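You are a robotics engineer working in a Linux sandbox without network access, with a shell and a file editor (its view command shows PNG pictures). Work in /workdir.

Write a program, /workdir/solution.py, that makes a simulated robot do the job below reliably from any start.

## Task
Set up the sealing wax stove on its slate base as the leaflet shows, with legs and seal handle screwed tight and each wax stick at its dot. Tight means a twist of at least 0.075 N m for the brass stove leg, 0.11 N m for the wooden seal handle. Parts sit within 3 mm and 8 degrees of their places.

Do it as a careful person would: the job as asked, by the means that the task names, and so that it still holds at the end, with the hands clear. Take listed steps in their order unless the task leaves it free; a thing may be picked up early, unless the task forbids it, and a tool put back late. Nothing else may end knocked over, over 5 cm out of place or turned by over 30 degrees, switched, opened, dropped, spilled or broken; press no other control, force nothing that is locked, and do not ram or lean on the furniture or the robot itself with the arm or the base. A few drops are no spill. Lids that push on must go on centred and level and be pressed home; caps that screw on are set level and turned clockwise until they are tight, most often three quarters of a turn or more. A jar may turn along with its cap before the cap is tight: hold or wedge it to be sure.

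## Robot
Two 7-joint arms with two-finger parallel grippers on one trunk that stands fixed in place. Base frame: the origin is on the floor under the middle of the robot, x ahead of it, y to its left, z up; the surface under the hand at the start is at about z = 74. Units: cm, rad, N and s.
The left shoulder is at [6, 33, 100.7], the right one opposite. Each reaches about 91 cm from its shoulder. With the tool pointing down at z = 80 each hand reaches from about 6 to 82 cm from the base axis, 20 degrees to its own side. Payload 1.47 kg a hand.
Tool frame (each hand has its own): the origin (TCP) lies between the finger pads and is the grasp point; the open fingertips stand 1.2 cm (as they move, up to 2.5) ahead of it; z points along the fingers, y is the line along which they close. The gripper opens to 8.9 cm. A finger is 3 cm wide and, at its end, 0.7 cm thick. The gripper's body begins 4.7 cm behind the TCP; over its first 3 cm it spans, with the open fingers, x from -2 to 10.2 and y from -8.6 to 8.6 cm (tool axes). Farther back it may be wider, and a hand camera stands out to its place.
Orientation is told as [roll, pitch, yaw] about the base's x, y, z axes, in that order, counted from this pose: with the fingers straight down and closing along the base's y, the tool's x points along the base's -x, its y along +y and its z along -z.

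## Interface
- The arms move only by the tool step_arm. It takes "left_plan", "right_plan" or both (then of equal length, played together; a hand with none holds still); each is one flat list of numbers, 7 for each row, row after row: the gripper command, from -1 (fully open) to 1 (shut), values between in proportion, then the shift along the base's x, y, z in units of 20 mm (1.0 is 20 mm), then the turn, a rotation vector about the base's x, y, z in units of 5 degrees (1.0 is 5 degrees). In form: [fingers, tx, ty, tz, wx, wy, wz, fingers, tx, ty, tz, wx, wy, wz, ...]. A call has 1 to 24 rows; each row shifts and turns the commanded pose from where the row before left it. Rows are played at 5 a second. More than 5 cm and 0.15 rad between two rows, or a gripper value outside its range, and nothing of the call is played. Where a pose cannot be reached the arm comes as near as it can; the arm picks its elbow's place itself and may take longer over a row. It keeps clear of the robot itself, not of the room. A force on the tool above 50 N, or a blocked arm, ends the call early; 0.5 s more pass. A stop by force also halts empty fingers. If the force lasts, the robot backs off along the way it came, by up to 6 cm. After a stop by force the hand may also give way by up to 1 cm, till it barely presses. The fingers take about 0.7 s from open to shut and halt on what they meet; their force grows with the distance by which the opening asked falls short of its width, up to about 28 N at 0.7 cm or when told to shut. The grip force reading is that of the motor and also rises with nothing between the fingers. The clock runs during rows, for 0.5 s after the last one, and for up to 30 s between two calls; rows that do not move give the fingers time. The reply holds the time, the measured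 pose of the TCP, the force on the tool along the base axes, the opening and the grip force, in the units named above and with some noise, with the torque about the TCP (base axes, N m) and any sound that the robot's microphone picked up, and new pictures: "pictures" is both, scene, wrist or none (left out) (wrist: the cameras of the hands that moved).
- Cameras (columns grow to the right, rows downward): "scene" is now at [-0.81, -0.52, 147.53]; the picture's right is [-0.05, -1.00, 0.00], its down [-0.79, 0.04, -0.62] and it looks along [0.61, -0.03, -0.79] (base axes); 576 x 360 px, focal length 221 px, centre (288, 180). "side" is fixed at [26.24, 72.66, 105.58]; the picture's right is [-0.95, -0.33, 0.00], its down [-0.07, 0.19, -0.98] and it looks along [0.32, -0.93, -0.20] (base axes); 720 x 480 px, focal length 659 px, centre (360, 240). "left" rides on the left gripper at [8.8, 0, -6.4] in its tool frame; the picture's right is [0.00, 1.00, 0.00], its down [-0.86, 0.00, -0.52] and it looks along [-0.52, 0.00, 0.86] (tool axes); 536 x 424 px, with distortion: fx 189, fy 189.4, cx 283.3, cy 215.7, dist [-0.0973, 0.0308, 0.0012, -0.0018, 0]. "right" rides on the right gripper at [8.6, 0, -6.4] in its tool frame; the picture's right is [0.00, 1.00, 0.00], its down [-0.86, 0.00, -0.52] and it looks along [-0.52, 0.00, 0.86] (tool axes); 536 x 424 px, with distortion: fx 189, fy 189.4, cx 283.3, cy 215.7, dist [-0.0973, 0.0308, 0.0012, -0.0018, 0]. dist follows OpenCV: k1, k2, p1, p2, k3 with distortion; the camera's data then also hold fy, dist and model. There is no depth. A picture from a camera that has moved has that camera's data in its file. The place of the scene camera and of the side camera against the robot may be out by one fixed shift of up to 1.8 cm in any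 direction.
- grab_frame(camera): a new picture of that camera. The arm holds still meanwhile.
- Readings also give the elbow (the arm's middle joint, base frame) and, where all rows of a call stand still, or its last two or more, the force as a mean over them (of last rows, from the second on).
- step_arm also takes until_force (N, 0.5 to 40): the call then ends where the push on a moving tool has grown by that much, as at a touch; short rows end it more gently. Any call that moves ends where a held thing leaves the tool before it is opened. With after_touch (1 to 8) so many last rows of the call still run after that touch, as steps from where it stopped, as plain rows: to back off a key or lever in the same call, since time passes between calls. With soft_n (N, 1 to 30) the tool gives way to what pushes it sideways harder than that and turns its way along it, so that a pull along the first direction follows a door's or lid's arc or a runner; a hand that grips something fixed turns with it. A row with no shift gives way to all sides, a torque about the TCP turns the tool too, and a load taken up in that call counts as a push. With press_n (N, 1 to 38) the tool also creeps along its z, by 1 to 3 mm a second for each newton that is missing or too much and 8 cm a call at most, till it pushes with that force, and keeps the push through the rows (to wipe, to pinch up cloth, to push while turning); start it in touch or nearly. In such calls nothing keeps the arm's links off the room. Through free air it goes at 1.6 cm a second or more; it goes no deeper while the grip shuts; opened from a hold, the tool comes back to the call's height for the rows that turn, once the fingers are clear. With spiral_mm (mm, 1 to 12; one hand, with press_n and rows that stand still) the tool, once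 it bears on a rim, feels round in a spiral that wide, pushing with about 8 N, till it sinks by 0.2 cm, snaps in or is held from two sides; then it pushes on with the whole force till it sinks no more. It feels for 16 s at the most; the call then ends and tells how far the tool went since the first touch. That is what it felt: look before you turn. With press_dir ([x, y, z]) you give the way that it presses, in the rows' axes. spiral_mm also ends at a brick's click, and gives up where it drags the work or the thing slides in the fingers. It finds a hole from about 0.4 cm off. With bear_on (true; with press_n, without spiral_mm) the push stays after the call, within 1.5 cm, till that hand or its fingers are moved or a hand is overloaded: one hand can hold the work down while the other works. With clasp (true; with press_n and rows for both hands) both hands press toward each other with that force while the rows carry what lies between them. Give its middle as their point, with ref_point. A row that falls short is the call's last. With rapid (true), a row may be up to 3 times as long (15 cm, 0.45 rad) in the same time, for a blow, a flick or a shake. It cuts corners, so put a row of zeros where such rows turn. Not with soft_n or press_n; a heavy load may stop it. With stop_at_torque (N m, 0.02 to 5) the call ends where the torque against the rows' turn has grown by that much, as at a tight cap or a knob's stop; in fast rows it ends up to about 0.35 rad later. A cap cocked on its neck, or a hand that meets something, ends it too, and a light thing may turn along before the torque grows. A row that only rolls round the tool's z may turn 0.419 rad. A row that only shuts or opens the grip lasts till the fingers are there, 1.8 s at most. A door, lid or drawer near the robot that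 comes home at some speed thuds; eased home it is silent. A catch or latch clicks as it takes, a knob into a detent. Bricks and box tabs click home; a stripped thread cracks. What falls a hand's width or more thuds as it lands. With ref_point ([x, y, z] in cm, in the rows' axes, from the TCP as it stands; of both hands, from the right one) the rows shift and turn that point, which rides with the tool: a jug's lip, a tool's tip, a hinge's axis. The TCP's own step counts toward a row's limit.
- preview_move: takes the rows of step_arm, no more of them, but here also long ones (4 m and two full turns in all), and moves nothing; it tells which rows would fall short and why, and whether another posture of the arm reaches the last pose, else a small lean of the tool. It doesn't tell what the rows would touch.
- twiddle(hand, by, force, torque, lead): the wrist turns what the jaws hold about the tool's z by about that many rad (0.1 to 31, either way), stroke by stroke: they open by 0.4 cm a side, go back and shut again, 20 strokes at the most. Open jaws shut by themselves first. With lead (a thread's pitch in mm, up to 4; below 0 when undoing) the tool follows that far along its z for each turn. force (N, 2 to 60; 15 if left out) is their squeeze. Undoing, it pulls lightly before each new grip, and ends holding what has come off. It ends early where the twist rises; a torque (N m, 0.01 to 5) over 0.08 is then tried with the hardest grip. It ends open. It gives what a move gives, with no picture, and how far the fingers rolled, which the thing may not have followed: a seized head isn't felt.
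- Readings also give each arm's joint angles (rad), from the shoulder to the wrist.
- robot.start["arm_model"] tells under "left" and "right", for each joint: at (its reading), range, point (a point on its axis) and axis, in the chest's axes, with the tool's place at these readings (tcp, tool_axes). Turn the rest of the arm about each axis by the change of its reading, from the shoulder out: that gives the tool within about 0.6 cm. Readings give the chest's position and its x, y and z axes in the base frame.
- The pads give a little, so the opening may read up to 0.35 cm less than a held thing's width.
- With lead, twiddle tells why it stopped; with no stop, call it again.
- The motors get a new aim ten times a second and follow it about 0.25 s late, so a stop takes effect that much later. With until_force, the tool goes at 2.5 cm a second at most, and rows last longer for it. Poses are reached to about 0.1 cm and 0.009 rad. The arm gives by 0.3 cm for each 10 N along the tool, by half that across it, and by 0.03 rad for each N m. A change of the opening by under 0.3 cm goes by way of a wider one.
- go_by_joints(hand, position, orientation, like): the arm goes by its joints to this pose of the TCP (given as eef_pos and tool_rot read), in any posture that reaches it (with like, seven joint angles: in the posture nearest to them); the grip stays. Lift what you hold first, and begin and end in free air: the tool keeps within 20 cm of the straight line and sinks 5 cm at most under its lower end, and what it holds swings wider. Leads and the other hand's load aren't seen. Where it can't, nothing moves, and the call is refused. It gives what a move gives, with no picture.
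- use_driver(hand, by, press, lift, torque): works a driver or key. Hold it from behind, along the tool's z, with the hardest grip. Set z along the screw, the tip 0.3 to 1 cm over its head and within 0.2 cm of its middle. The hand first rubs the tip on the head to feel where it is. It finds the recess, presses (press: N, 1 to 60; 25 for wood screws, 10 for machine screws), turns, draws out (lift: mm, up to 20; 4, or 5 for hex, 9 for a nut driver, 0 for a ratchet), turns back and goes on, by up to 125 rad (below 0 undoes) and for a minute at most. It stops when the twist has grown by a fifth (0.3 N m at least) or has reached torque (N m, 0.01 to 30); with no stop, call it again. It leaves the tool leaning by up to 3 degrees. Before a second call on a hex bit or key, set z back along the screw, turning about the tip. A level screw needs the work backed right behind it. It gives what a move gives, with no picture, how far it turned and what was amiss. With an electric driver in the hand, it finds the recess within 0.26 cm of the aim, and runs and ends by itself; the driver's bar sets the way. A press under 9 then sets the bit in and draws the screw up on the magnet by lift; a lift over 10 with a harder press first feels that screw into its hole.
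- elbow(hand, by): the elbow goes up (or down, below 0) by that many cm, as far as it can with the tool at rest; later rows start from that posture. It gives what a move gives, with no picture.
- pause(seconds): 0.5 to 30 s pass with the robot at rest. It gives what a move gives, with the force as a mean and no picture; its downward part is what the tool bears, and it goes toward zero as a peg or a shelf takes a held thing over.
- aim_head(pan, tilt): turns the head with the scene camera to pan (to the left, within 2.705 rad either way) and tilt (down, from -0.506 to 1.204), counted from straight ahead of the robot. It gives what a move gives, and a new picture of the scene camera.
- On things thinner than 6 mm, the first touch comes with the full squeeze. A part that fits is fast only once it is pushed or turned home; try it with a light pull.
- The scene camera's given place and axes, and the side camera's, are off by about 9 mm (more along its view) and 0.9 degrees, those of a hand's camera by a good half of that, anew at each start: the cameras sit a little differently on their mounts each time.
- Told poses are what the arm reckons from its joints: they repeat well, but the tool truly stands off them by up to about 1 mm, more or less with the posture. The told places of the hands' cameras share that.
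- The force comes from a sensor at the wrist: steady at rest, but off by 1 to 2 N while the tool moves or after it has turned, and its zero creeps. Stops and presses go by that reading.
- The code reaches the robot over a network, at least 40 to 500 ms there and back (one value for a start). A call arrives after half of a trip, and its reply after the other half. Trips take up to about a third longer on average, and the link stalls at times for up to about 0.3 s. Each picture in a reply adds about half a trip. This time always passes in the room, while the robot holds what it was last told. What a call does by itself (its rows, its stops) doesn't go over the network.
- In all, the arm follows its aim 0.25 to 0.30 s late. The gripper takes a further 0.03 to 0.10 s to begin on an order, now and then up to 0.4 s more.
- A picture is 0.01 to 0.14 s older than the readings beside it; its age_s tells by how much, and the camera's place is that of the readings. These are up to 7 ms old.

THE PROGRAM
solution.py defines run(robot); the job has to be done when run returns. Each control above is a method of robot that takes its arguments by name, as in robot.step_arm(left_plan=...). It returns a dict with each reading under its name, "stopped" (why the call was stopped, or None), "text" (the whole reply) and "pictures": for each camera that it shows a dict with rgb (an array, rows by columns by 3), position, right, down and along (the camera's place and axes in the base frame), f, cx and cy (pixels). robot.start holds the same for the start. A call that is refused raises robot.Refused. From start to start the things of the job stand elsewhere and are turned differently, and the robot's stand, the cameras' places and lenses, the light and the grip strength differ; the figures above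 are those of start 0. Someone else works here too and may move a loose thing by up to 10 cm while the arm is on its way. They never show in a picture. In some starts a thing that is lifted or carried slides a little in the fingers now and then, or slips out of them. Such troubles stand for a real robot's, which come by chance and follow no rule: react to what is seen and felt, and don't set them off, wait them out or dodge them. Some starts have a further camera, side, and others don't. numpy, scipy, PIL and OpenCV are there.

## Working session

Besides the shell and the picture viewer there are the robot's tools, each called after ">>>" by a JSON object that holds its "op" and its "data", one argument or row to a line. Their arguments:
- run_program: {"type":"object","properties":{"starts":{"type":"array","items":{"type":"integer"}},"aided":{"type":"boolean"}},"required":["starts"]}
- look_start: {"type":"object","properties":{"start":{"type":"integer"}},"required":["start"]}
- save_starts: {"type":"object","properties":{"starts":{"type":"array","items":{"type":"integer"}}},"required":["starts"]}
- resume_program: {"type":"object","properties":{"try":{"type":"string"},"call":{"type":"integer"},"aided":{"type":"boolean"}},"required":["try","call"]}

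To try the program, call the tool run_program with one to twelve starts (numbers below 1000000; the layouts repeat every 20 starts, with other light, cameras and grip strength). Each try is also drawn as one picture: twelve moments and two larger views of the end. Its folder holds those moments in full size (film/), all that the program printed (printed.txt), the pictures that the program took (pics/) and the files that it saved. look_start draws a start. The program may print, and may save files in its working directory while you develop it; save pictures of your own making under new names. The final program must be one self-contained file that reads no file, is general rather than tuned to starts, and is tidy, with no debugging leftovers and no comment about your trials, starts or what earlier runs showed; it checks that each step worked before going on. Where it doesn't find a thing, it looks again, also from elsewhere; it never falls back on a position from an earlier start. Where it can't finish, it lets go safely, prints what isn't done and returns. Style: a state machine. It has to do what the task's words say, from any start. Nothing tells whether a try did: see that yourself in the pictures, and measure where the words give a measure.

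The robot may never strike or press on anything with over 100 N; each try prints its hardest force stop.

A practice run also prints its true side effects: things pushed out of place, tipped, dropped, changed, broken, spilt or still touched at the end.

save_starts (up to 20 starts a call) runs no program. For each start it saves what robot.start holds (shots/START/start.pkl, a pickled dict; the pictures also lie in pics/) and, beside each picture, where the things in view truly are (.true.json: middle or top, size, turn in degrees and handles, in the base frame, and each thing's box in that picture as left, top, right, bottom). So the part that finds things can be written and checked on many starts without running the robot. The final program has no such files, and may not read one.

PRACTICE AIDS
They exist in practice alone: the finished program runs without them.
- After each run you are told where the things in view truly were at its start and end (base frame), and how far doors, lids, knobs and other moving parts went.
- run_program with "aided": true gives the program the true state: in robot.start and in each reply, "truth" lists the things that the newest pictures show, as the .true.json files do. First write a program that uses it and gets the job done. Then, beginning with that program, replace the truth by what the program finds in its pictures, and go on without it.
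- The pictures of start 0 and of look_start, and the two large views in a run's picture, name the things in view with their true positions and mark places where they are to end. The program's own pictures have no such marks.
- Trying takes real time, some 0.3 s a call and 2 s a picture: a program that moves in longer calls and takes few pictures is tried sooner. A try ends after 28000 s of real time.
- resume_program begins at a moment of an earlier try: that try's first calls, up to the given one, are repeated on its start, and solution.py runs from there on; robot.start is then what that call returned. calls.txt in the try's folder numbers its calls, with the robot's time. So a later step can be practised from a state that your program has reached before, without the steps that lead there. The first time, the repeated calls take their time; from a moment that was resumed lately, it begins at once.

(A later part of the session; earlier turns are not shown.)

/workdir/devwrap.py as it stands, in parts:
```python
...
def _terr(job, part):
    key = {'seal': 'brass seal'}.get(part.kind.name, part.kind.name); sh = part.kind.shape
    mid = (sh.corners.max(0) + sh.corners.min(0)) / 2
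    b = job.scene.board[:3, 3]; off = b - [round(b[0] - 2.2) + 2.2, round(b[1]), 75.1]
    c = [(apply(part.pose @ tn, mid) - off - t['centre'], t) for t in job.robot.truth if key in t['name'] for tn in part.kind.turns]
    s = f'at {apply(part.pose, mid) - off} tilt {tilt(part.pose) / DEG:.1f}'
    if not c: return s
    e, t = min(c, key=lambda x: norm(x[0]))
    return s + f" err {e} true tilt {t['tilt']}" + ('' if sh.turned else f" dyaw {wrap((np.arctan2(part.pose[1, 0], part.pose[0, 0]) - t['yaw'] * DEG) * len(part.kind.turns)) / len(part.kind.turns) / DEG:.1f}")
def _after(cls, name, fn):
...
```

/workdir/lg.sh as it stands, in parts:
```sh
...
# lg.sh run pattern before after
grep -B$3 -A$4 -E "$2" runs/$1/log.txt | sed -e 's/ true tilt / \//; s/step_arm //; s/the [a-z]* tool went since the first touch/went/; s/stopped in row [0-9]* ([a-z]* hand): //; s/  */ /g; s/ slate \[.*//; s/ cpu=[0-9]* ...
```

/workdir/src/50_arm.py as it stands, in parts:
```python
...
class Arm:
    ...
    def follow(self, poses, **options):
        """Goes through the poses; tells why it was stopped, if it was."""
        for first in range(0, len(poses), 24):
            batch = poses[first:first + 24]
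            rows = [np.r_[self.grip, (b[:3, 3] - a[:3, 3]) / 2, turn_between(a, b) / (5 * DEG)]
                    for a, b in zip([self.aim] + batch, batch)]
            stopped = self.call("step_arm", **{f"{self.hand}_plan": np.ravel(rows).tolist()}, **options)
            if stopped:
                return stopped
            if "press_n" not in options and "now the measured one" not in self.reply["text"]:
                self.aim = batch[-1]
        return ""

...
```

>>> {"op": "run_program", "data": {
  "starts": [21,23,25,26,29,30,34,38],
  "aided": true
}}

```text
start 21: the program ran to its end; ended at 1110 s after 433 calls; force stops 0; side effects: none; picture: runs/014_start21/film.png
truly, at the start (base frame, cm): unlit tea light middle [37.8, 2.0, 75.8], turned 168.0 degrees; copper trivet middle [38.2, 18.4, 74.6], turned -27.0 degrees; melting spoon middle [54.9, -45.6, 75.3], turned 101.0 degrees; square brass seal middle [26.0, -37.2, 75.3], turned 33.0 degrees; red wax stick middle [48.2, -35.0, 78.8], turned -90.0 degrees; green wax stick middle [48.2, -42.0, 78.8], turned -90.0 degrees; brass stove leg middle [50.7, 0.5, 78.0], turned -90.0 degrees; brass stove leg middle [50.7, 5.5, 78.0], turned -90.0 degrees; brass stove leg middle [50.7, 10.5, 78.0], turned -90.0 degrees; wooden seal handle middle [39.2, -46.8, 78.4], turned -144.0 degrees; slate stove base middle [47.7, -17.0, 79.4], turned -90.0 degrees; wax stove board middle [42.2, -17.0, 75.3], turned -90.0 degrees; wax stove leaflet middle [69.2, -17.0, 87.3], turned -90.0 degrees
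truly, at the end (base frame, cm): unlit tea light middle [47.7, -14.3, 77.3], turned 168.0 degrees; copper trivet middle [47.7, -15.1, 82.7], turned -90.0 degrees; melting spoon middle [47.9, -10.3, 83.1], turned -90.0 degrees; square brass seal middle [47.7, -22.8, 77.6], turned 1.0 degrees; red wax stick middle [50.7, -28.2, 79.4], turned -90.0 degrees; green wax stick middle [44.7, -28.2, 79.4], turned -89.0 degrees; brass stove leg middle [50.7, -12.5, 80.0], turned -105.0 degrees; brass stove leg middle [47.7, -17.6, 80.0], turned -104.0 degrees; brass stove leg middle [44.8, -12.5, 80.0], turned -116.0 degrees; wooden seal handle middle [47.7, -22.8, 81.5], turned -119.0 degrees
TEST DROP tea light foot at [-12.6  15.7   0.5]
Setback: test.
TEST DROP melting spoon foot at [  1.9 -17.7   9. ]
Setback: test.
TEST DROP seal handle foot at [ -7.9 -16.8   2.1]
Setback: test.
The stove is set up.

start 23: the program ran to its end; ended at 959 s after 403 calls; force stops 0; side effects: none; picture: runs/014_start23/film.png
truly, at the start (base frame, cm): unlit tea light middle [32.0, 11.7, 74.7], turned 160.0 degrees; copper trivet middle [39.7, 23.0, 75.7], turned -63.0 degrees; melting spoon middle [36.4, -13.7, 75.2], turned 161.0 degrees; square brass seal middle [45.3, -26.4, 76.4], turned 156.0 degrees; red wax stick middle [53.2, -25.0, 78.8], turned -90.0 degrees; green wax stick middle [53.2, -32.0, 78.8], turned -90.0 degrees; brass stove leg middle [55.7, 10.5, 78.0], turned -90.0 degrees; brass stove leg middle [55.7, 15.5, 78.0], turned -90.0 degrees; brass stove leg middle [55.7, 20.5, 78.0], turned -90.0 degrees; wooden seal handle middle [47.2, -31.1, 78.4], turned -102.0 degrees; slate stove base middle [52.7, -7.0, 79.4], turned -90.0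 degrees; wax stove board middle [47.2, -7.0, 75.3], turned -90.0 degrees; wax stove leaflet middle [74.2, -7.0, 87.3], turned -90.0 degrees
truly, at the end (base frame, cm): unlit tea light middle [52.6, -4.2, 77.3], turned 145.0 degrees; copper trivet middle [52.6, -5.1, 82.7], turned -90.0 degrees; melting spoon middle [52.7, -0.2, 83.1], turned -90.0 degrees; square brass seal middle [52.7, -12.8, 77.6], turned -179.0 degrees; red wax stick middle [55.7, -18.1, 79.4], turned -90.0 degrees; green wax stick middle [49.7, -18.2, 79.4], turned -89.0 degrees; brass stove leg middle [55.6, -2.5, 80.0], turned -105.0 degrees; brass stove leg middle [49.7, -2.5, 80.0], turned 147.0 degrees; brass stove leg middle [52.7, -7.6, 80.0], turned -120.0 degrees; wooden seal handle middle [52.7, -12.8, 81.5], turned -81.0 degrees
TEST DROP stove leg foot at [-1.5 19.8  0.9]
Setback: test.
TEST DROP trivet foot at [-13.3  27.2   2. ]
Setback: test.
TEST DROP green wax stick foot at [  0.4 -25.1   2.2]
Setback: test.
The stove is set up.

start 25: the program ran to its end; ended at 950 s after 439 calls; force stops 0; side effects: none; picture: runs/014_start25/film.png
truly, at the start (base frame, cm): unlit tea light middle [42.4, -6.1, 74.7], turned -81.0 degrees; copper trivet middle [68.4, 29.7, 74.6], turned 89.0 degrees; melting spoon middle [45.1, 3.2, 75.4], turned -56.0 degrees; square brass seal middle [47.0, -27.0, 76.4], turned -61.0 degrees; red wax stick middle [63.2, -25.0, 78.8], turned -90.0 degrees; green wax stick middle [63.2, -32.0, 78.8], turned -90.0 degrees; brass stove leg middle [65.7, 10.5, 78.0], turned -90.0 degrees; brass stove leg middle [65.7, 15.5, 78.0], turned -90.0 degrees; brass stove leg middle [65.7, 20.5, 78.0], turned -90.0 degrees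; wooden seal handle middle [40.5, -31.6, 77.3], turned 22.0 degrees; wax stove board middle [57.2, -7.0, 75.3], turned -90.0 degrees; slate stove base middle [62.7, -7.0, 79.4], turned -90.0 degrees
truly, at the end (base frame, cm): unlit tea light middle [62.7, -4.2, 77.3], turned -111.0 degrees; copper trivet middle [63.4, -3.8, 82.7], turned 30.0 degrees; melting spoon middle [62.7, -0.3, 83.1], turned -90.0 degrees; square brass seal middle [62.7, -12.8, 77.6], turned -89.0 degrees; red wax stick middle [65.7, -18.2, 79.4], turned 89.0 degrees; green wax stick middle [59.7, -18.1, 79.4], turned -91.0 degrees; brass stove leg middle [62.7, -7.6, 80.0], turned -98.0 degrees; brass stove leg middle [59.7, -2.5, 80.0], turned -97.0 degrees; brass stove leg middle [65.6, -2.5, 80.0], turned -101.0 degrees; wooden seal handle middle [62.7, -12.8, 81.5], turned 45.0 degrees
TEST DROP tea light foot at [0.  2.7 3. ]
Setback: test.
Setback: the stove leg did not come up with the fingers.
Setback: stopped in row 5 (left hand): the held thing left the tool; the commanded pose is now the measured one.
The trivet has moved.
TEST DROP seal handle foot at [-10.4 -14.5   1.5]
Setback: test.
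TEST DROP red wax stick foot at [  2.3 -12.9   2.9]
Setback: test.
The stove is set up.

start 26: the program ran to its end; ended at 811 s after 335 calls; force stops 0; side effects: none; picture: runs/014_start26/film.png
truly, at the start (base frame, cm): unlit tea light middle [45.4, 24.7, 75.5], turned 42.0 degrees; copper trivet middle [60.3, 29.6, 74.6], turned 27.0 degrees; melting spoon middle [32.6, -8.2, 75.1], turned -124.0 degrees; square brass seal middle [47.5, -30.3, 76.4], turned -22.0 degrees; red wax stick middle [53.2, -25.0, 78.8], turned -90.0 degrees; green wax stick middle [53.2, -32.0, 78.8], turned -90.0 degrees; brass stove leg middle [55.7, 10.5, 78.0], turned -90.0 degrees; brass stove leg middle [55.7, 15.5, 78.0], turned -90.0 degrees; brass stove leg middle [55.7, 20.5, 78.0], turned -90.0 degrees; wooden seal handle middle [42.9, -36.6, 78.4], turned -21.0 degrees; slate stove base middle [52.7, -7.0, 79.4], turned -90.0 degrees; wax stove board middle [47.2, -7.0, 75.3], turned -90.0 degrees; wax stove leaflet middle [74.2, -7.0, 87.3], turned -90.0 degrees
truly, at the end (base frame, cm): unlit tea light middle [52.7, -4.2, 77.3], turned 17.0 degrees; copper trivet middle [53.5, -3.8, 82.7], turned 30.0 degrees; melting spoon middle [52.8, -0.3, 83.1], turned -91.0 degrees; square brass seal middle [47.5, -30.3, 76.4], turned -22.0 degrees; red wax stick middle [53.2, -25.0, 78.8], turned -90.0 degrees; green wax stick middle [53.2, -32.0, 78.8], turned -90.0 degrees; brass stove leg middle [55.6, -2.5, 80.0], turned -102.0 degrees; brass stove leg middle [49.7, -2.5, 80.0], turned -100.0 degrees; brass stove leg middle [52.7, -7.6, 80.0], turned -120.0 degrees; wooden seal handle middle [42.9, -36.6, 78.4], turned -21.0 degrees
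The tea light has moved.
The tea light has moved.
TEST DROP stove leg foot at [-4.1  8.   3.3]
Setback: test.
TEST DROP melting spoon foot at [ 0.1  2.8 10.6]
Setback: test.
The melting spoon is not where it was; looking over the table.
The melting spoon is not where it was; looking over the table.
The melting spoon is not where it was; looking over the table.
The melting spoon is not where it was; looking over the table.
The melting spoon is not where it was; looking over the table.
The melting spoon is not where it was; looking over the table.
The melting spoon is not where it was; looking over the table.
The melting spoon is not where it was; looking over the table.
The melting spoon is not where it was; looking over the table.
Not done: melting spoon, seal, seal handle, red wax stick, green wax stick.

start 29: the program ran to its end; ended at 994 s after 361 calls; force stops 0; side effects: none; picture: runs/014_start29/film.png
truly, at the start (base frame, cm): unlit tea light middle [61.4, 18.6, 75.3], turned 17.0 degrees; copper trivet middle [58.4, 29.1, 74.6], turned -13.0 degrees; melting spoon middle [40.2, 7.3, 75.7], turned 89.0 degrees; square brass seal middle [32.5, -22.6, 75.3], turned 131.0 degrees; red wax stick middle [53.2, -25.0, 78.8], turned -90.0 degrees; green wax stick middle [53.2, -32.0, 78.8], turned -90.0 degrees; brass stove leg middle [55.7, 10.5, 78.0], turned -90.0 degrees; brass stove leg middle [55.7, 15.5, 78.0], turned -90.0 degrees; brass stove leg middle [55.7, 20.5, 78.0], turned -90.0 degrees; wooden seal handle middle [49.5, -28.9, 78.4], turned -80.0 degrees; wax stove board middle [47.2, -7.0, 75.3], turned -90.0 degrees; slate stove base middle [52.7, -7.0, 79.4], turned -90.0 degrees; wax stove leaflet middle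 [74.2, -7.0, 87.3], turned -90.0 degrees
truly, at the end (base frame, cm): unlit tea light middle [52.8, -4.2, 77.3], turned 21.0 degrees; copper trivet middle [52.7, -5.1, 82.7], turned -89.0 degrees; melting spoon middle [52.8, -0.5, 83.1], turned -90.0 degrees; square brass seal middle [52.7, -12.8, 77.6], turned -178.0 degrees; red wax stick middle [39.3, -23.0, 75.6], turned -180.0 degrees; green wax stick middle [53.2, -32.0, 78.8], turned -90.0 degrees; brass stove leg middle [55.6, -2.5, 80.0], turned -105.0 degrees; brass stove leg middle [52.7, -7.6, 80.0], turned -105.0 degrees; brass stove leg middle [49.7, -2.5, 80.0], turned -120.0 degrees; wooden seal handle middle [52.7, -12.8, 81.5], turned -64.0 degrees
TEST DROP tea light foot at [ 5.9 23.9  8.7]
Setback: test.
TEST DROP trivet foot at [ 2.1 15.9 10. ]
Setback: test.
TEST DROP red wax stick foot at [  2.4 -12.8   3. ]
Setback: test.
Setback: there is no room to take hold of the red wax stick.
Setback: there is no room to take hold of the red wax stick.
Setback: there is no room to take hold of the red wax stick.
Setback: there is no room to take hold of the red wax stick.
Setback: there is no room to take hold of the red wax stick.
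Setback: there is no room to take hold of the red wax stick.
Setback: there is no room to take hold of the red wax stick.
Not done: red wax stick, green wax stick.

start 30: the program ran to its end; ended at 219 s after 122 calls; force stops 0; side effects: none; picture: runs/014_start30/film.png
truly, at the start (base frame, cm): unlit tea light middle [38.3, 8.6, 75.4], turned -178.0 degrees; copper trivet middle [46.7, 8.3, 75.7], turned -123.0 degrees; melting spoon middle [47.8, -29.5, 75.7], turned -99.0 degrees; square brass seal middle [46.5, -38.7, 76.4], turned -130.0 degrees; red wax stick middle [58.2, -35.0, 78.8], turned -90.0 degrees; green wax stick middle [58.2, -42.0, 78.8], turned -90.0 degrees; brass stove leg middle [60.7, 0.5, 78.0], turned -90.0 degrees; brass stove leg middle [60.7, 5.5, 78.0], turned -90.0 degrees; brass stove leg middle [60.7, 10.5, 78.0], turned -90.0 degrees; wooden seal handle middle [49.6, -46.8, 78.4], turned 125.0 degrees; wax stove board middle [52.2, -17.0, 75.3], turned -90.0 degrees; slate stove base middle [57.7, -17.0, 79.4], turned -90.0 degrees; wax stove leaflet middle [79.2, -17.0, 87.3], turned -90.0 degrees
truly, at the end (base frame, cm): unlit tea light middle [38.3, 8.6, 75.4], turned -178.0 degrees; copper trivet middle [46.7, 8.3, 75.7], turned -123.0 degrees; melting spoon middle [47.8, -29.5, 75.7], turned -99.0 degrees; square brass seal middle [46.5, -38.7, 76.4], turned -130.0 degrees; red wax stick middle [58.2, -35.0, 78.8], turned -90.0 degrees; green wax stick middle [58.2, -42.0, 78.8], turned -90.0 degrees; brass stove leg middle [60.7, 0.5, 78.0], turned -90.0 degrees; brass stove leg middle [60.7, 5.5, 78.0], turned -90.0 degrees; brass stove leg middle [60.7, 10.5, 78.0], turned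 -90.0 degrees; wooden seal handle middle [49.6, -46.8, 78.4], turned 125.0 degrees
The tea light is not where it was; looking over the table.
The tea light has moved.
The tea light has moved.
The tea light has moved.
The tea light has moved.
The tea light has moved.
The tea light has moved.
The tea light has moved.
The tea light has moved.
The tea light has moved.
Not done: tea light, stove leg, stove leg, stove leg, trivet, melting spoon, seal, seal handle, red wax stick, green wax stick.

start 34: the program ran to its end; ended at 858 s after 418 calls; force stops 0; side effects: none; picture: runs/014_start34/film.png
truly, at the start (base frame, cm): unlit tea light middle [53.7, 17.7, 75.8], turned 38.0 degrees; copper trivet middle [42.9, 24.7, 75.7], turned 74.0 degrees; melting spoon middle [38.7, 1.4, 75.3], turned 28.0 degrees; square brass seal middle [47.5, -17.1, 76.4], turned 132.0 degrees; red wax stick middle [58.2, -20.0, 78.8], turned -90.0 degrees; green wax stick middle [58.2, -27.0, 78.8], turned -90.0 degrees; brass stove leg middle [60.7, 15.5, 78.0], turned -90.0 degrees; brass stove leg middle [60.7, 20.5, 78.0], turned -90.0 degrees; brass stove leg middle [60.7, 25.5, 78.0], turned -90.0 degrees; wooden seal handle middle [49.0, -23.3, 78.4], turned -9.0 degrees; wax stove board middle [52.2, -2.0, 75.3], turned -90.0 degrees; slate stove base middle [57.7, -2.0, 79.4], turned -90.0 degrees
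truly, at the end (base frame, cm): unlit tea light middle [57.6, 0.8, 77.3], turned 23.0 degrees; copper trivet middle [58.4, 1.3, 82.7], turned 30.0 degrees; melting spoon middle [57.7, 4.7, 83.1], turned -90.0 degrees; square brass seal middle [44.1, -16.1, 76.1], turned 53.0 degrees; red wax stick middle [58.2, -20.0, 78.8], turned -90.0 degrees; green wax stick middle [58.2, -27.0, 78.8], turned -90.0 degrees; brass stove leg middle [60.6, 2.6, 80.0], turned -103.0 degrees; brass stove leg middle [54.7, 2.6, 80.0], turned -98.0 degrees; brass stove leg middle [57.7, -2.5, 80.0], turned -116.0 degrees; wooden seal handle middle [49.0, -23.3, 78.4], turned -9.0 degrees
TEST DROP seal foot at [ -5.8 -11.2   2.9]
Setback: test.
Not done: seal, seal handle, red wax stick, green wax stick.

start 38: the program ran to its end; ended at 1078 s after 477 calls; force stops 0; side effects: none; picture: runs/014_start38/film.png
truly, at the start (base frame, cm): unlit tea light middle [70.6, 28.4, 74.7], turned 140.0 degrees; copper trivet middle [62.5, 26.3, 75.2], turned 92.0 degrees; melting spoon middle [49.2, -5.9, 75.3], turned -101.0 degrees; square brass seal middle [46.7, -15.6, 75.3], turned -125.0 degrees; red wax stick middle [68.2, -25.0, 78.8], turned -90.0 degrees; green wax stick middle [68.2, -32.0, 78.8], turned -90.0 degrees; brass stove leg middle [70.7, 10.5, 78.0], turned -90.0 degrees; brass stove leg middle [70.7, 15.5, 78.0], turned -90.0 degrees; brass stove leg middle [70.7, 20.5, 78.0], turned -90.0 degrees; wooden seal handle middle [48.6, -33.8, 77.3], turned 84.0 degrees; wax stove board middle [62.2, -7.0, 75.3], turned -90.0 degrees; slate stove base middle [67.7, -7.0, 79.4], turned -90.0 degrees
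truly, at the end (base frame, cm): unlit tea light middle [67.6, -4.2, 77.3], turned 114.0 degrees; copper trivet middle [68.4, -3.8, 82.7], turned 30.0 degrees; melting spoon middle [67.8, -0.3, 83.1], turned -90.0 degrees; square brass seal middle [67.7, -12.8, 77.6], turned 179.0 degrees; red wax stick middle [70.7, -18.1, 79.4], turned -91.0 degrees; green wax stick middle [64.7, -18.2, 79.4], turned -91.0 degrees; brass stove leg middle [70.6, -2.5, 80.0], turned -97.0 degrees; brass stove leg middle [67.7, -7.6, 80.0], turned -96.0 degrees; brass stove leg middle [64.7, -2.5, 80.0], turned -105.0 degrees; wooden seal handle middle [67.7, -12.8, 81.5], turned -44.0 degrees
TEST DROP tea light foot at [-6.6 19.1  1.6]
Setback: test.
Setback: the stove leg has slipped in the fingers.
The melting spoon is not where it was; looking over the table.
TEST DROP seal handle foot at [-18.  -25.4   0. ]
Setback: test.
TEST DROP red wax stick foot at [  0.4 -18.    2.2]
Setback: test.
The stove is set up.
```

```bash
cd /workdir; L() { grep -v "plan None" runs/$1/log.txt | sed -n "/$2/,\$p" | head -$3 | sed -e 's/ true tilt / \//; s/step_arm //; s/  */ /g; s/ slate \[.*//; s/ cpu=[0-9]*//' | cut -c1-150; echo; }; L 014_start30 calibrate 30; L 014_start26 "locate tea" 18; L 014_start26 "DROP melting" 18
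```

```text
[5] t=10 calibrate_cameras 

 tea light at [ 70.26 -23.13 75.88] tilt 90.0 err [ 31.96 -31.73 0.48] /21
 stove leg at [60.7 0.45 78. ] tilt 0.0 err [-0. -0.05 0. ] /0
 stove leg at [60.68 5.43 78. ] tilt 0.0 err [-0.02 -0.07 -0. ] /0
 stove leg at [60.77 10.45 78. ] tilt 0.0 err [ 0.07 -0.05 -0. ] /0
 trivet at [48.08 8.96 75.7 ] tilt 0.0 err [0.07 0.01 0. ] /0 dyaw -0.4
 melting spoon at [ 47.78 -29.65 75.76] tilt 5.0 err [-0.02 -0.15 0.06] /5 dyaw -0.7
 seal at [ 46.43 -38.85 76.41] tilt 0.0 err [-0.07 -0.15 0.01] /0 dyaw -0.6
 seal handle at [ 49.66 -46.82 78.45] tilt 0.0 err [ 0.06 -0.02 0.05] /0
 red wax stick at [ 58.23 -34.97 78.85] tilt 0.0 err [0.03 0.03 0.05] /0 dyaw 0.0
 green wax stick at [ 58.24 -41.99 78.85] tilt 0.0 err [0.04 0.01 0.05] /0 dyaw 0.0
[26] t=44 locate tea light
 search tea light False [0. 0.22] at [ 70.26 -23.13 75.88] tilt 90.0 err [ 31.96 -31.73 0.48] /21
 search tea light False [0. 0.22] at [ 70.26 -23.13 75.88] tilt 90.0 err [ 31.96 -31.73 0.48] /21
>> The tea light is not where it was; looking over the table.
[31] t=72 survey tea light
 track green wax stick False [0.68 0.33 0. 0. ] at [ 58.24 -41.99 78.85] tilt 0.0 err [0.04 0.01 0.05] /0 dyaw 0.0
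 tea light at [38.42 8.53 75.41] tilt 22.5 err [ 0.12 -0.07 0.01] /21
 stove leg at [60.69 0.41 78. ] tilt 0.0 err [-0.01 -0.09 0. ] /0
 stove leg at [60.76 5.44 78. ] tilt 0.0 err [ 0.06 -0.06 0. ] /0
 stove leg at [60.74 10.45 78. ] tilt 0.0 err [ 0.04 -0.05 -0. ] /0
 trivet at [48.1 8.9 75.7] tilt 0.0 err [ 0.09 -0.05 0. ] /0 dyaw -0.6
 melting spoon at [ 47.79 -29.55 75.75] tilt 5.0 err [-0.01 -0.05 0.05] /5 dyaw -0.4
 seal at [ 46.45 -38.7 76.4 ] tilt 0.0 err [-0.05 0. 0. ] /0 dyaw -1.2
 seal handle at [ 49.58 -46.84 78.45] tilt 0.0 err [-0.02 -0.04 0.05] /0
 red wax stick at [ 58.17 -35.02 78.85] tilt 0.0 err [-0.03 -0.02 0.05] /0 dyaw 0.0
 green wax stick at [ 58.28 -42.11 78.85] tilt 0.0 err [ 0.08 -0.11 0.05] /0 dyaw 0.0
[40] t=87 locate tea light
 search tea light True [0.94 0.95] at [38.36 8.54 75.27] tilt 23.0 err [ 0.06 -0.06 -0.13] /21

[26] t=44 locate tea light
 search tea light True [0.96 0.95] at [45.32 24.66 75.52] tilt 33.0 err [-0.08 -0.04 0.02] /30
[30] t=67 pick tea light
 plan left cost 0.85 tcp [0. 0.75 3.11] lean 0 slant 33 open 5.2 twist -1.4>-1.2 1.1s
 track tea light False [0.96 0.95 0.2 ] at [45.32 24.66 75.52] tilt 33.0 err [-0.08 -0.04 0.02] /30
>> The tea light has moved.
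[33] t=72 locate tea light
 search tea light True [0.68 0.8 ] at [45.4 24.77 75.58] tilt 28.5 err [-0. 0.07 0.08] /30
[39] t=81 pick tea light
 plan left cost 0.67 tcp [0.19 0.72 3.11] lean 0 slant 29 open 5.2 twist -1.2>-1.2 1.0s
 track tea light False [0.68 0.8 0.34] at [45.4 24.77 75.58] tilt 28.5 err [-0. 0.07 0.08] /30
>> The tea light has moved.
[42] t=86 locate tea light
 search tea light True [0.84 0.89] at [45.32 24.71 75.53] tilt 32.8 err [-0.08 0.01 0.03] /30
[48] t=94 pick tea light
 plan left cost 0.82 tcp [ 0.37 -0.65 3.11] lean 0 slant 33 open 5.2 twist 1.2>0.9 0.8s
 track tea light True [0.81 0.92 0.78] at [45.35 24.68 75.56] tilt 32.7 err [-0.05 -0.02 0.06] /30
[61] t=113 seat tea light

>> TEST DROP melting spoon foot at [ 0.1 2.8 10.6]
>> Setback: test.
[206] t=524 recover melting spoon
[207] t=525 locate melting spoon
 search melting spoon False [0.1 0.09] at [52.64 -0.33 77.95] tilt 0.3 err [-0.16 -0.03 -5.15] /0 dyaw 1.1
 search melting spoon False [0.1 0.09] at [52.64 -0.33 77.95] tilt 0.3 err [-0.16 -0.03 -5.15] /0 dyaw 1.1
>> The melting spoon is not where it was; looking over the table.
[212] t=531 survey melting spoon
 melting spoon LOST
 seal at [ 47.5 -30.27 76.4 ] tilt 0.0 err [0. 0.03 0. ] /0 dyaw 0.4
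 seal handle at [ 42.92 -36.58 78.45] tilt 0.0 err [0.02 0.02 0.05] /0
 red wax stick at [ 53.18 -24.98 78.85] tilt 0.0 err [-0.02 0.02 0.05] /0 dyaw -0.0
 green wax stick at [ 53.15 -31.97 78.85] tilt 0.0 err [-0.05 0.03 0.05] /0 dyaw -0.0
[221] t=550 locate melting spoon
 search melting spoon False [0.11 0.09] at [52.64 -0.33 77.95] tilt 0.3 err [-0.16 -0.03 -5.15] /0 dyaw 1.1
 search melting spoon False [0.11 0.09] at [52.64 -0.33 77.95] tilt 0.3 err [-0.16 -0.03 -5.15] /0 dyaw 1.1
>> The melting spoon is not where it was; looking over the table.
[226] t=563 survey melting spoon
```

```bash
cd /workdir && cat > L.sh <<'E'
#!/bin/bash
grep -v "plan None" runs/$1/log.txt | sed -n "/$2/,\$p" | head -$3 | sed -e 's/ true tilt / \//; s/step_arm //; s/  */ /g; s/ slate \[.*//; s/ cpu=[0-9]*//; s/the [a-z]* tool went since the first touch/went/' | cut -c1-150; echo
E
chmod +x L.sh; ./L.sh 014_start29 "DROP red" 26; ./L.sh 014_start34 "DROP seal" 30
```

```text
>> TEST DROP red wax stick foot at [ 2.4 -12.8 3. ]
>> Setback: test.
[298] t=877 recover red wax stick
[299] t=879 locate red wax stick
 seated red wax stick False [0.06 0.08] off seat [-0.64 -1.67 -0.6 ] at [ 55.04 -19.96 78.85] tilt 0.2 err [-0.06 4.44 3.25] /90 dyaw -38.9
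 search red wax stick True [0.86 0.83] at [ 55.01 -24.49 75.64] tilt 90.0 err [-0.09 -0.09 0.04] /90 dyaw 42.4
[305] t=890 locate red wax stick
 search red wax stick True [0.96 0.92] at [ 54.98 -24.41 75.58] tilt 91.8 err [-0.12 -0.01 -0.02] /90 dyaw -26.8
[309] t=896 pick red wax stick
>> Setback: there is no room to take hold of the red wax stick.
[309] t=896 recover red wax stick
[309] t=896 locate red wax stick
 search red wax stick True [0.91 0.96] at [ 54.98 -24.4 75.62] tilt 91.3 err [-0.12 -0. 0.02] /90 dyaw -30.7
[313] t=903 pick red wax stick
>> Setback: there is no room to take hold of the red wax stick.
[313] t=903 recover red wax stick
[313] t=903 locate red wax stick
 search red wax stick True [0.93 0.97] at [ 54.97 -24.4 75.59] tilt 91.5 err [-0.13 0. -0.01] /90 dyaw -28.7
[317] t=912 pick red wax stick
>> Setback: there is no room to take hold of the red wax stick.
[317] t=912 recover red wax stick
[317] t=912 locate red wax stick
 search red wax stick True [0.96 0.94] at [ 54.97 -24.4 75.59] tilt 91.5 err [-0.13 0. -0.01] /90 dyaw -28.9
[321] t=919 pick red wax stick
>> Setback: there is no room to take hold of the red wax stick.
[321] t=919 recover red wax stick

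>> TEST DROP seal foot at [ -5.8 -11.2 2.9]
>> Setback: test.
[202] t=530 recover seal
[203] t=532 locate seal
 search seal True [0.92 0.91] at [ 47.7 -14.4 76.14] tilt 125.0 err [-0. -0.1 0.04] /125 dyaw -0.1
[209] t=543 locate seal
 search seal True [0.97 0.86] at [ 47.73 -14.41 76.14] tilt 125.0 err [ 0.03 -0.11 0.04] /125 dyaw -1.1
[213] t=548 pick seal
 plan right cost 1.15 tcp [-1.81 0. 0.1 ] lean 120 slant 5 open 3.8 twist 1.8>2.4 0.0s
 track seal True [0.97 0.85 0.74] at [ 47.72 -14.42 76.14] tilt 125.0 err [ 0.02 -0.12 0.04] /125 dyaw -0.6
[220] t=560 set_aside seal
 SIDE VIEW True
 hold: vs plan [-0.01 0.09 0.05] [ 0. -0. -0.24] at [ 44.09 -16.14 78.61] tilt 124.9 err [-0.01 -0.04 0.01] /125 dyaw 0.1
[233] t=580 locate seal
 search seal True [0.79 0.91] at [ 44.15 -16.27 76.14] tilt 125.0 err [ 0.05 -0.07 0.04] /125 dyaw 0.7
[239] t=587 pick seal
 plan right cost 1.15 tcp [-1.81 0. 0.1 ] lean 120 slant 5 open 3.8 twist -0.8>-0.5 0.0s
 track seal True [0.77 0.86 0.91] at [ 44.15 -16.32 76.15] tilt 125.0 err [ 0.05 -0.12 0.05] /125 dyaw 0.1
[246] t=600 set_aside seal
 SIDE VIEW True
 hold: vs plan [-0.38 -0.04 0.47] [ 0.09 9.73 -0.89] at [ 43.87 -16.3 78.09] tilt 134.7 err [-0.13 -0.3 -0.51] /125 dyaw 0.5
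[259] t=618 locate seal
 search seal True [0.87 0.94] at [ 44.08 -16.03 76.14] tilt 125.0 err [-0.02 -0.03 0.04] /125 dyaw 0.5
[265] t=627 pick seal
 plan right cost 1.07 tcp [-1.81 0. 0.1 ] lean 120 slant 5 open 3.8 twist -0.5>-0.5 0.0s
 track seal True [0.85 0.9 0.9 ] at [ 44.08 -16.06 76.14] tilt 125.0 err [-0.02 -0.06 0.04] /125 dyaw 0.0
[272] t=639 set_aside seal
 SIDE VIEW True
 hold: vs plan [-0.3 -0.02 0.67] [-0. 11.9 0.03] at [ 43.95 -16.32 77.96] tilt 136.9 err [-0.05 -0.32 -0.64] /125 dyaw -0.6
[285] t=658 locate seal
```

```bash
cd /workdir && wc -l src/*.py && ls
```

```text
   95 src/10_geom.py
   38 src/15_colours.py
   56 src/20_shapes.py
   41 src/25_models.py
   87 src/27_kinds.py
  349 src/30_vision.py
   38 src/40_gripper.py
  212 src/50_arm.py
  165 src/60_scene.py
  112 src/70_planner.py
  538 src/80_job.py
 1731 total
L.sh
ba0.py
build.sh
cal007.pkl
cam0.py
d1.py
d10.py
d2.py
d3.py
d4.py
d5.py
d6.py
d7.py
d8.py
d9.py
dev.py
devwrap.py
dropwrap.py
e1.py
e10.py
e11.py
e12.py
e13.py
e14.py
e2.py
e3.py
e4.py
e5.py
e6.py
e7.py
e8.py
e9.py
ed.py
fit007.pkl
kin.py
lg.sh
lib0.py
lib1.py
mock.py
mont.py
mount2_left.npy
mount2_right.npy
pics
prof.py
replay.py
rp.py
runs
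sc007.pkl
shots
solution.py
spoons.pkl
src
start0
t2.py
tk.py
truth.py
v
```

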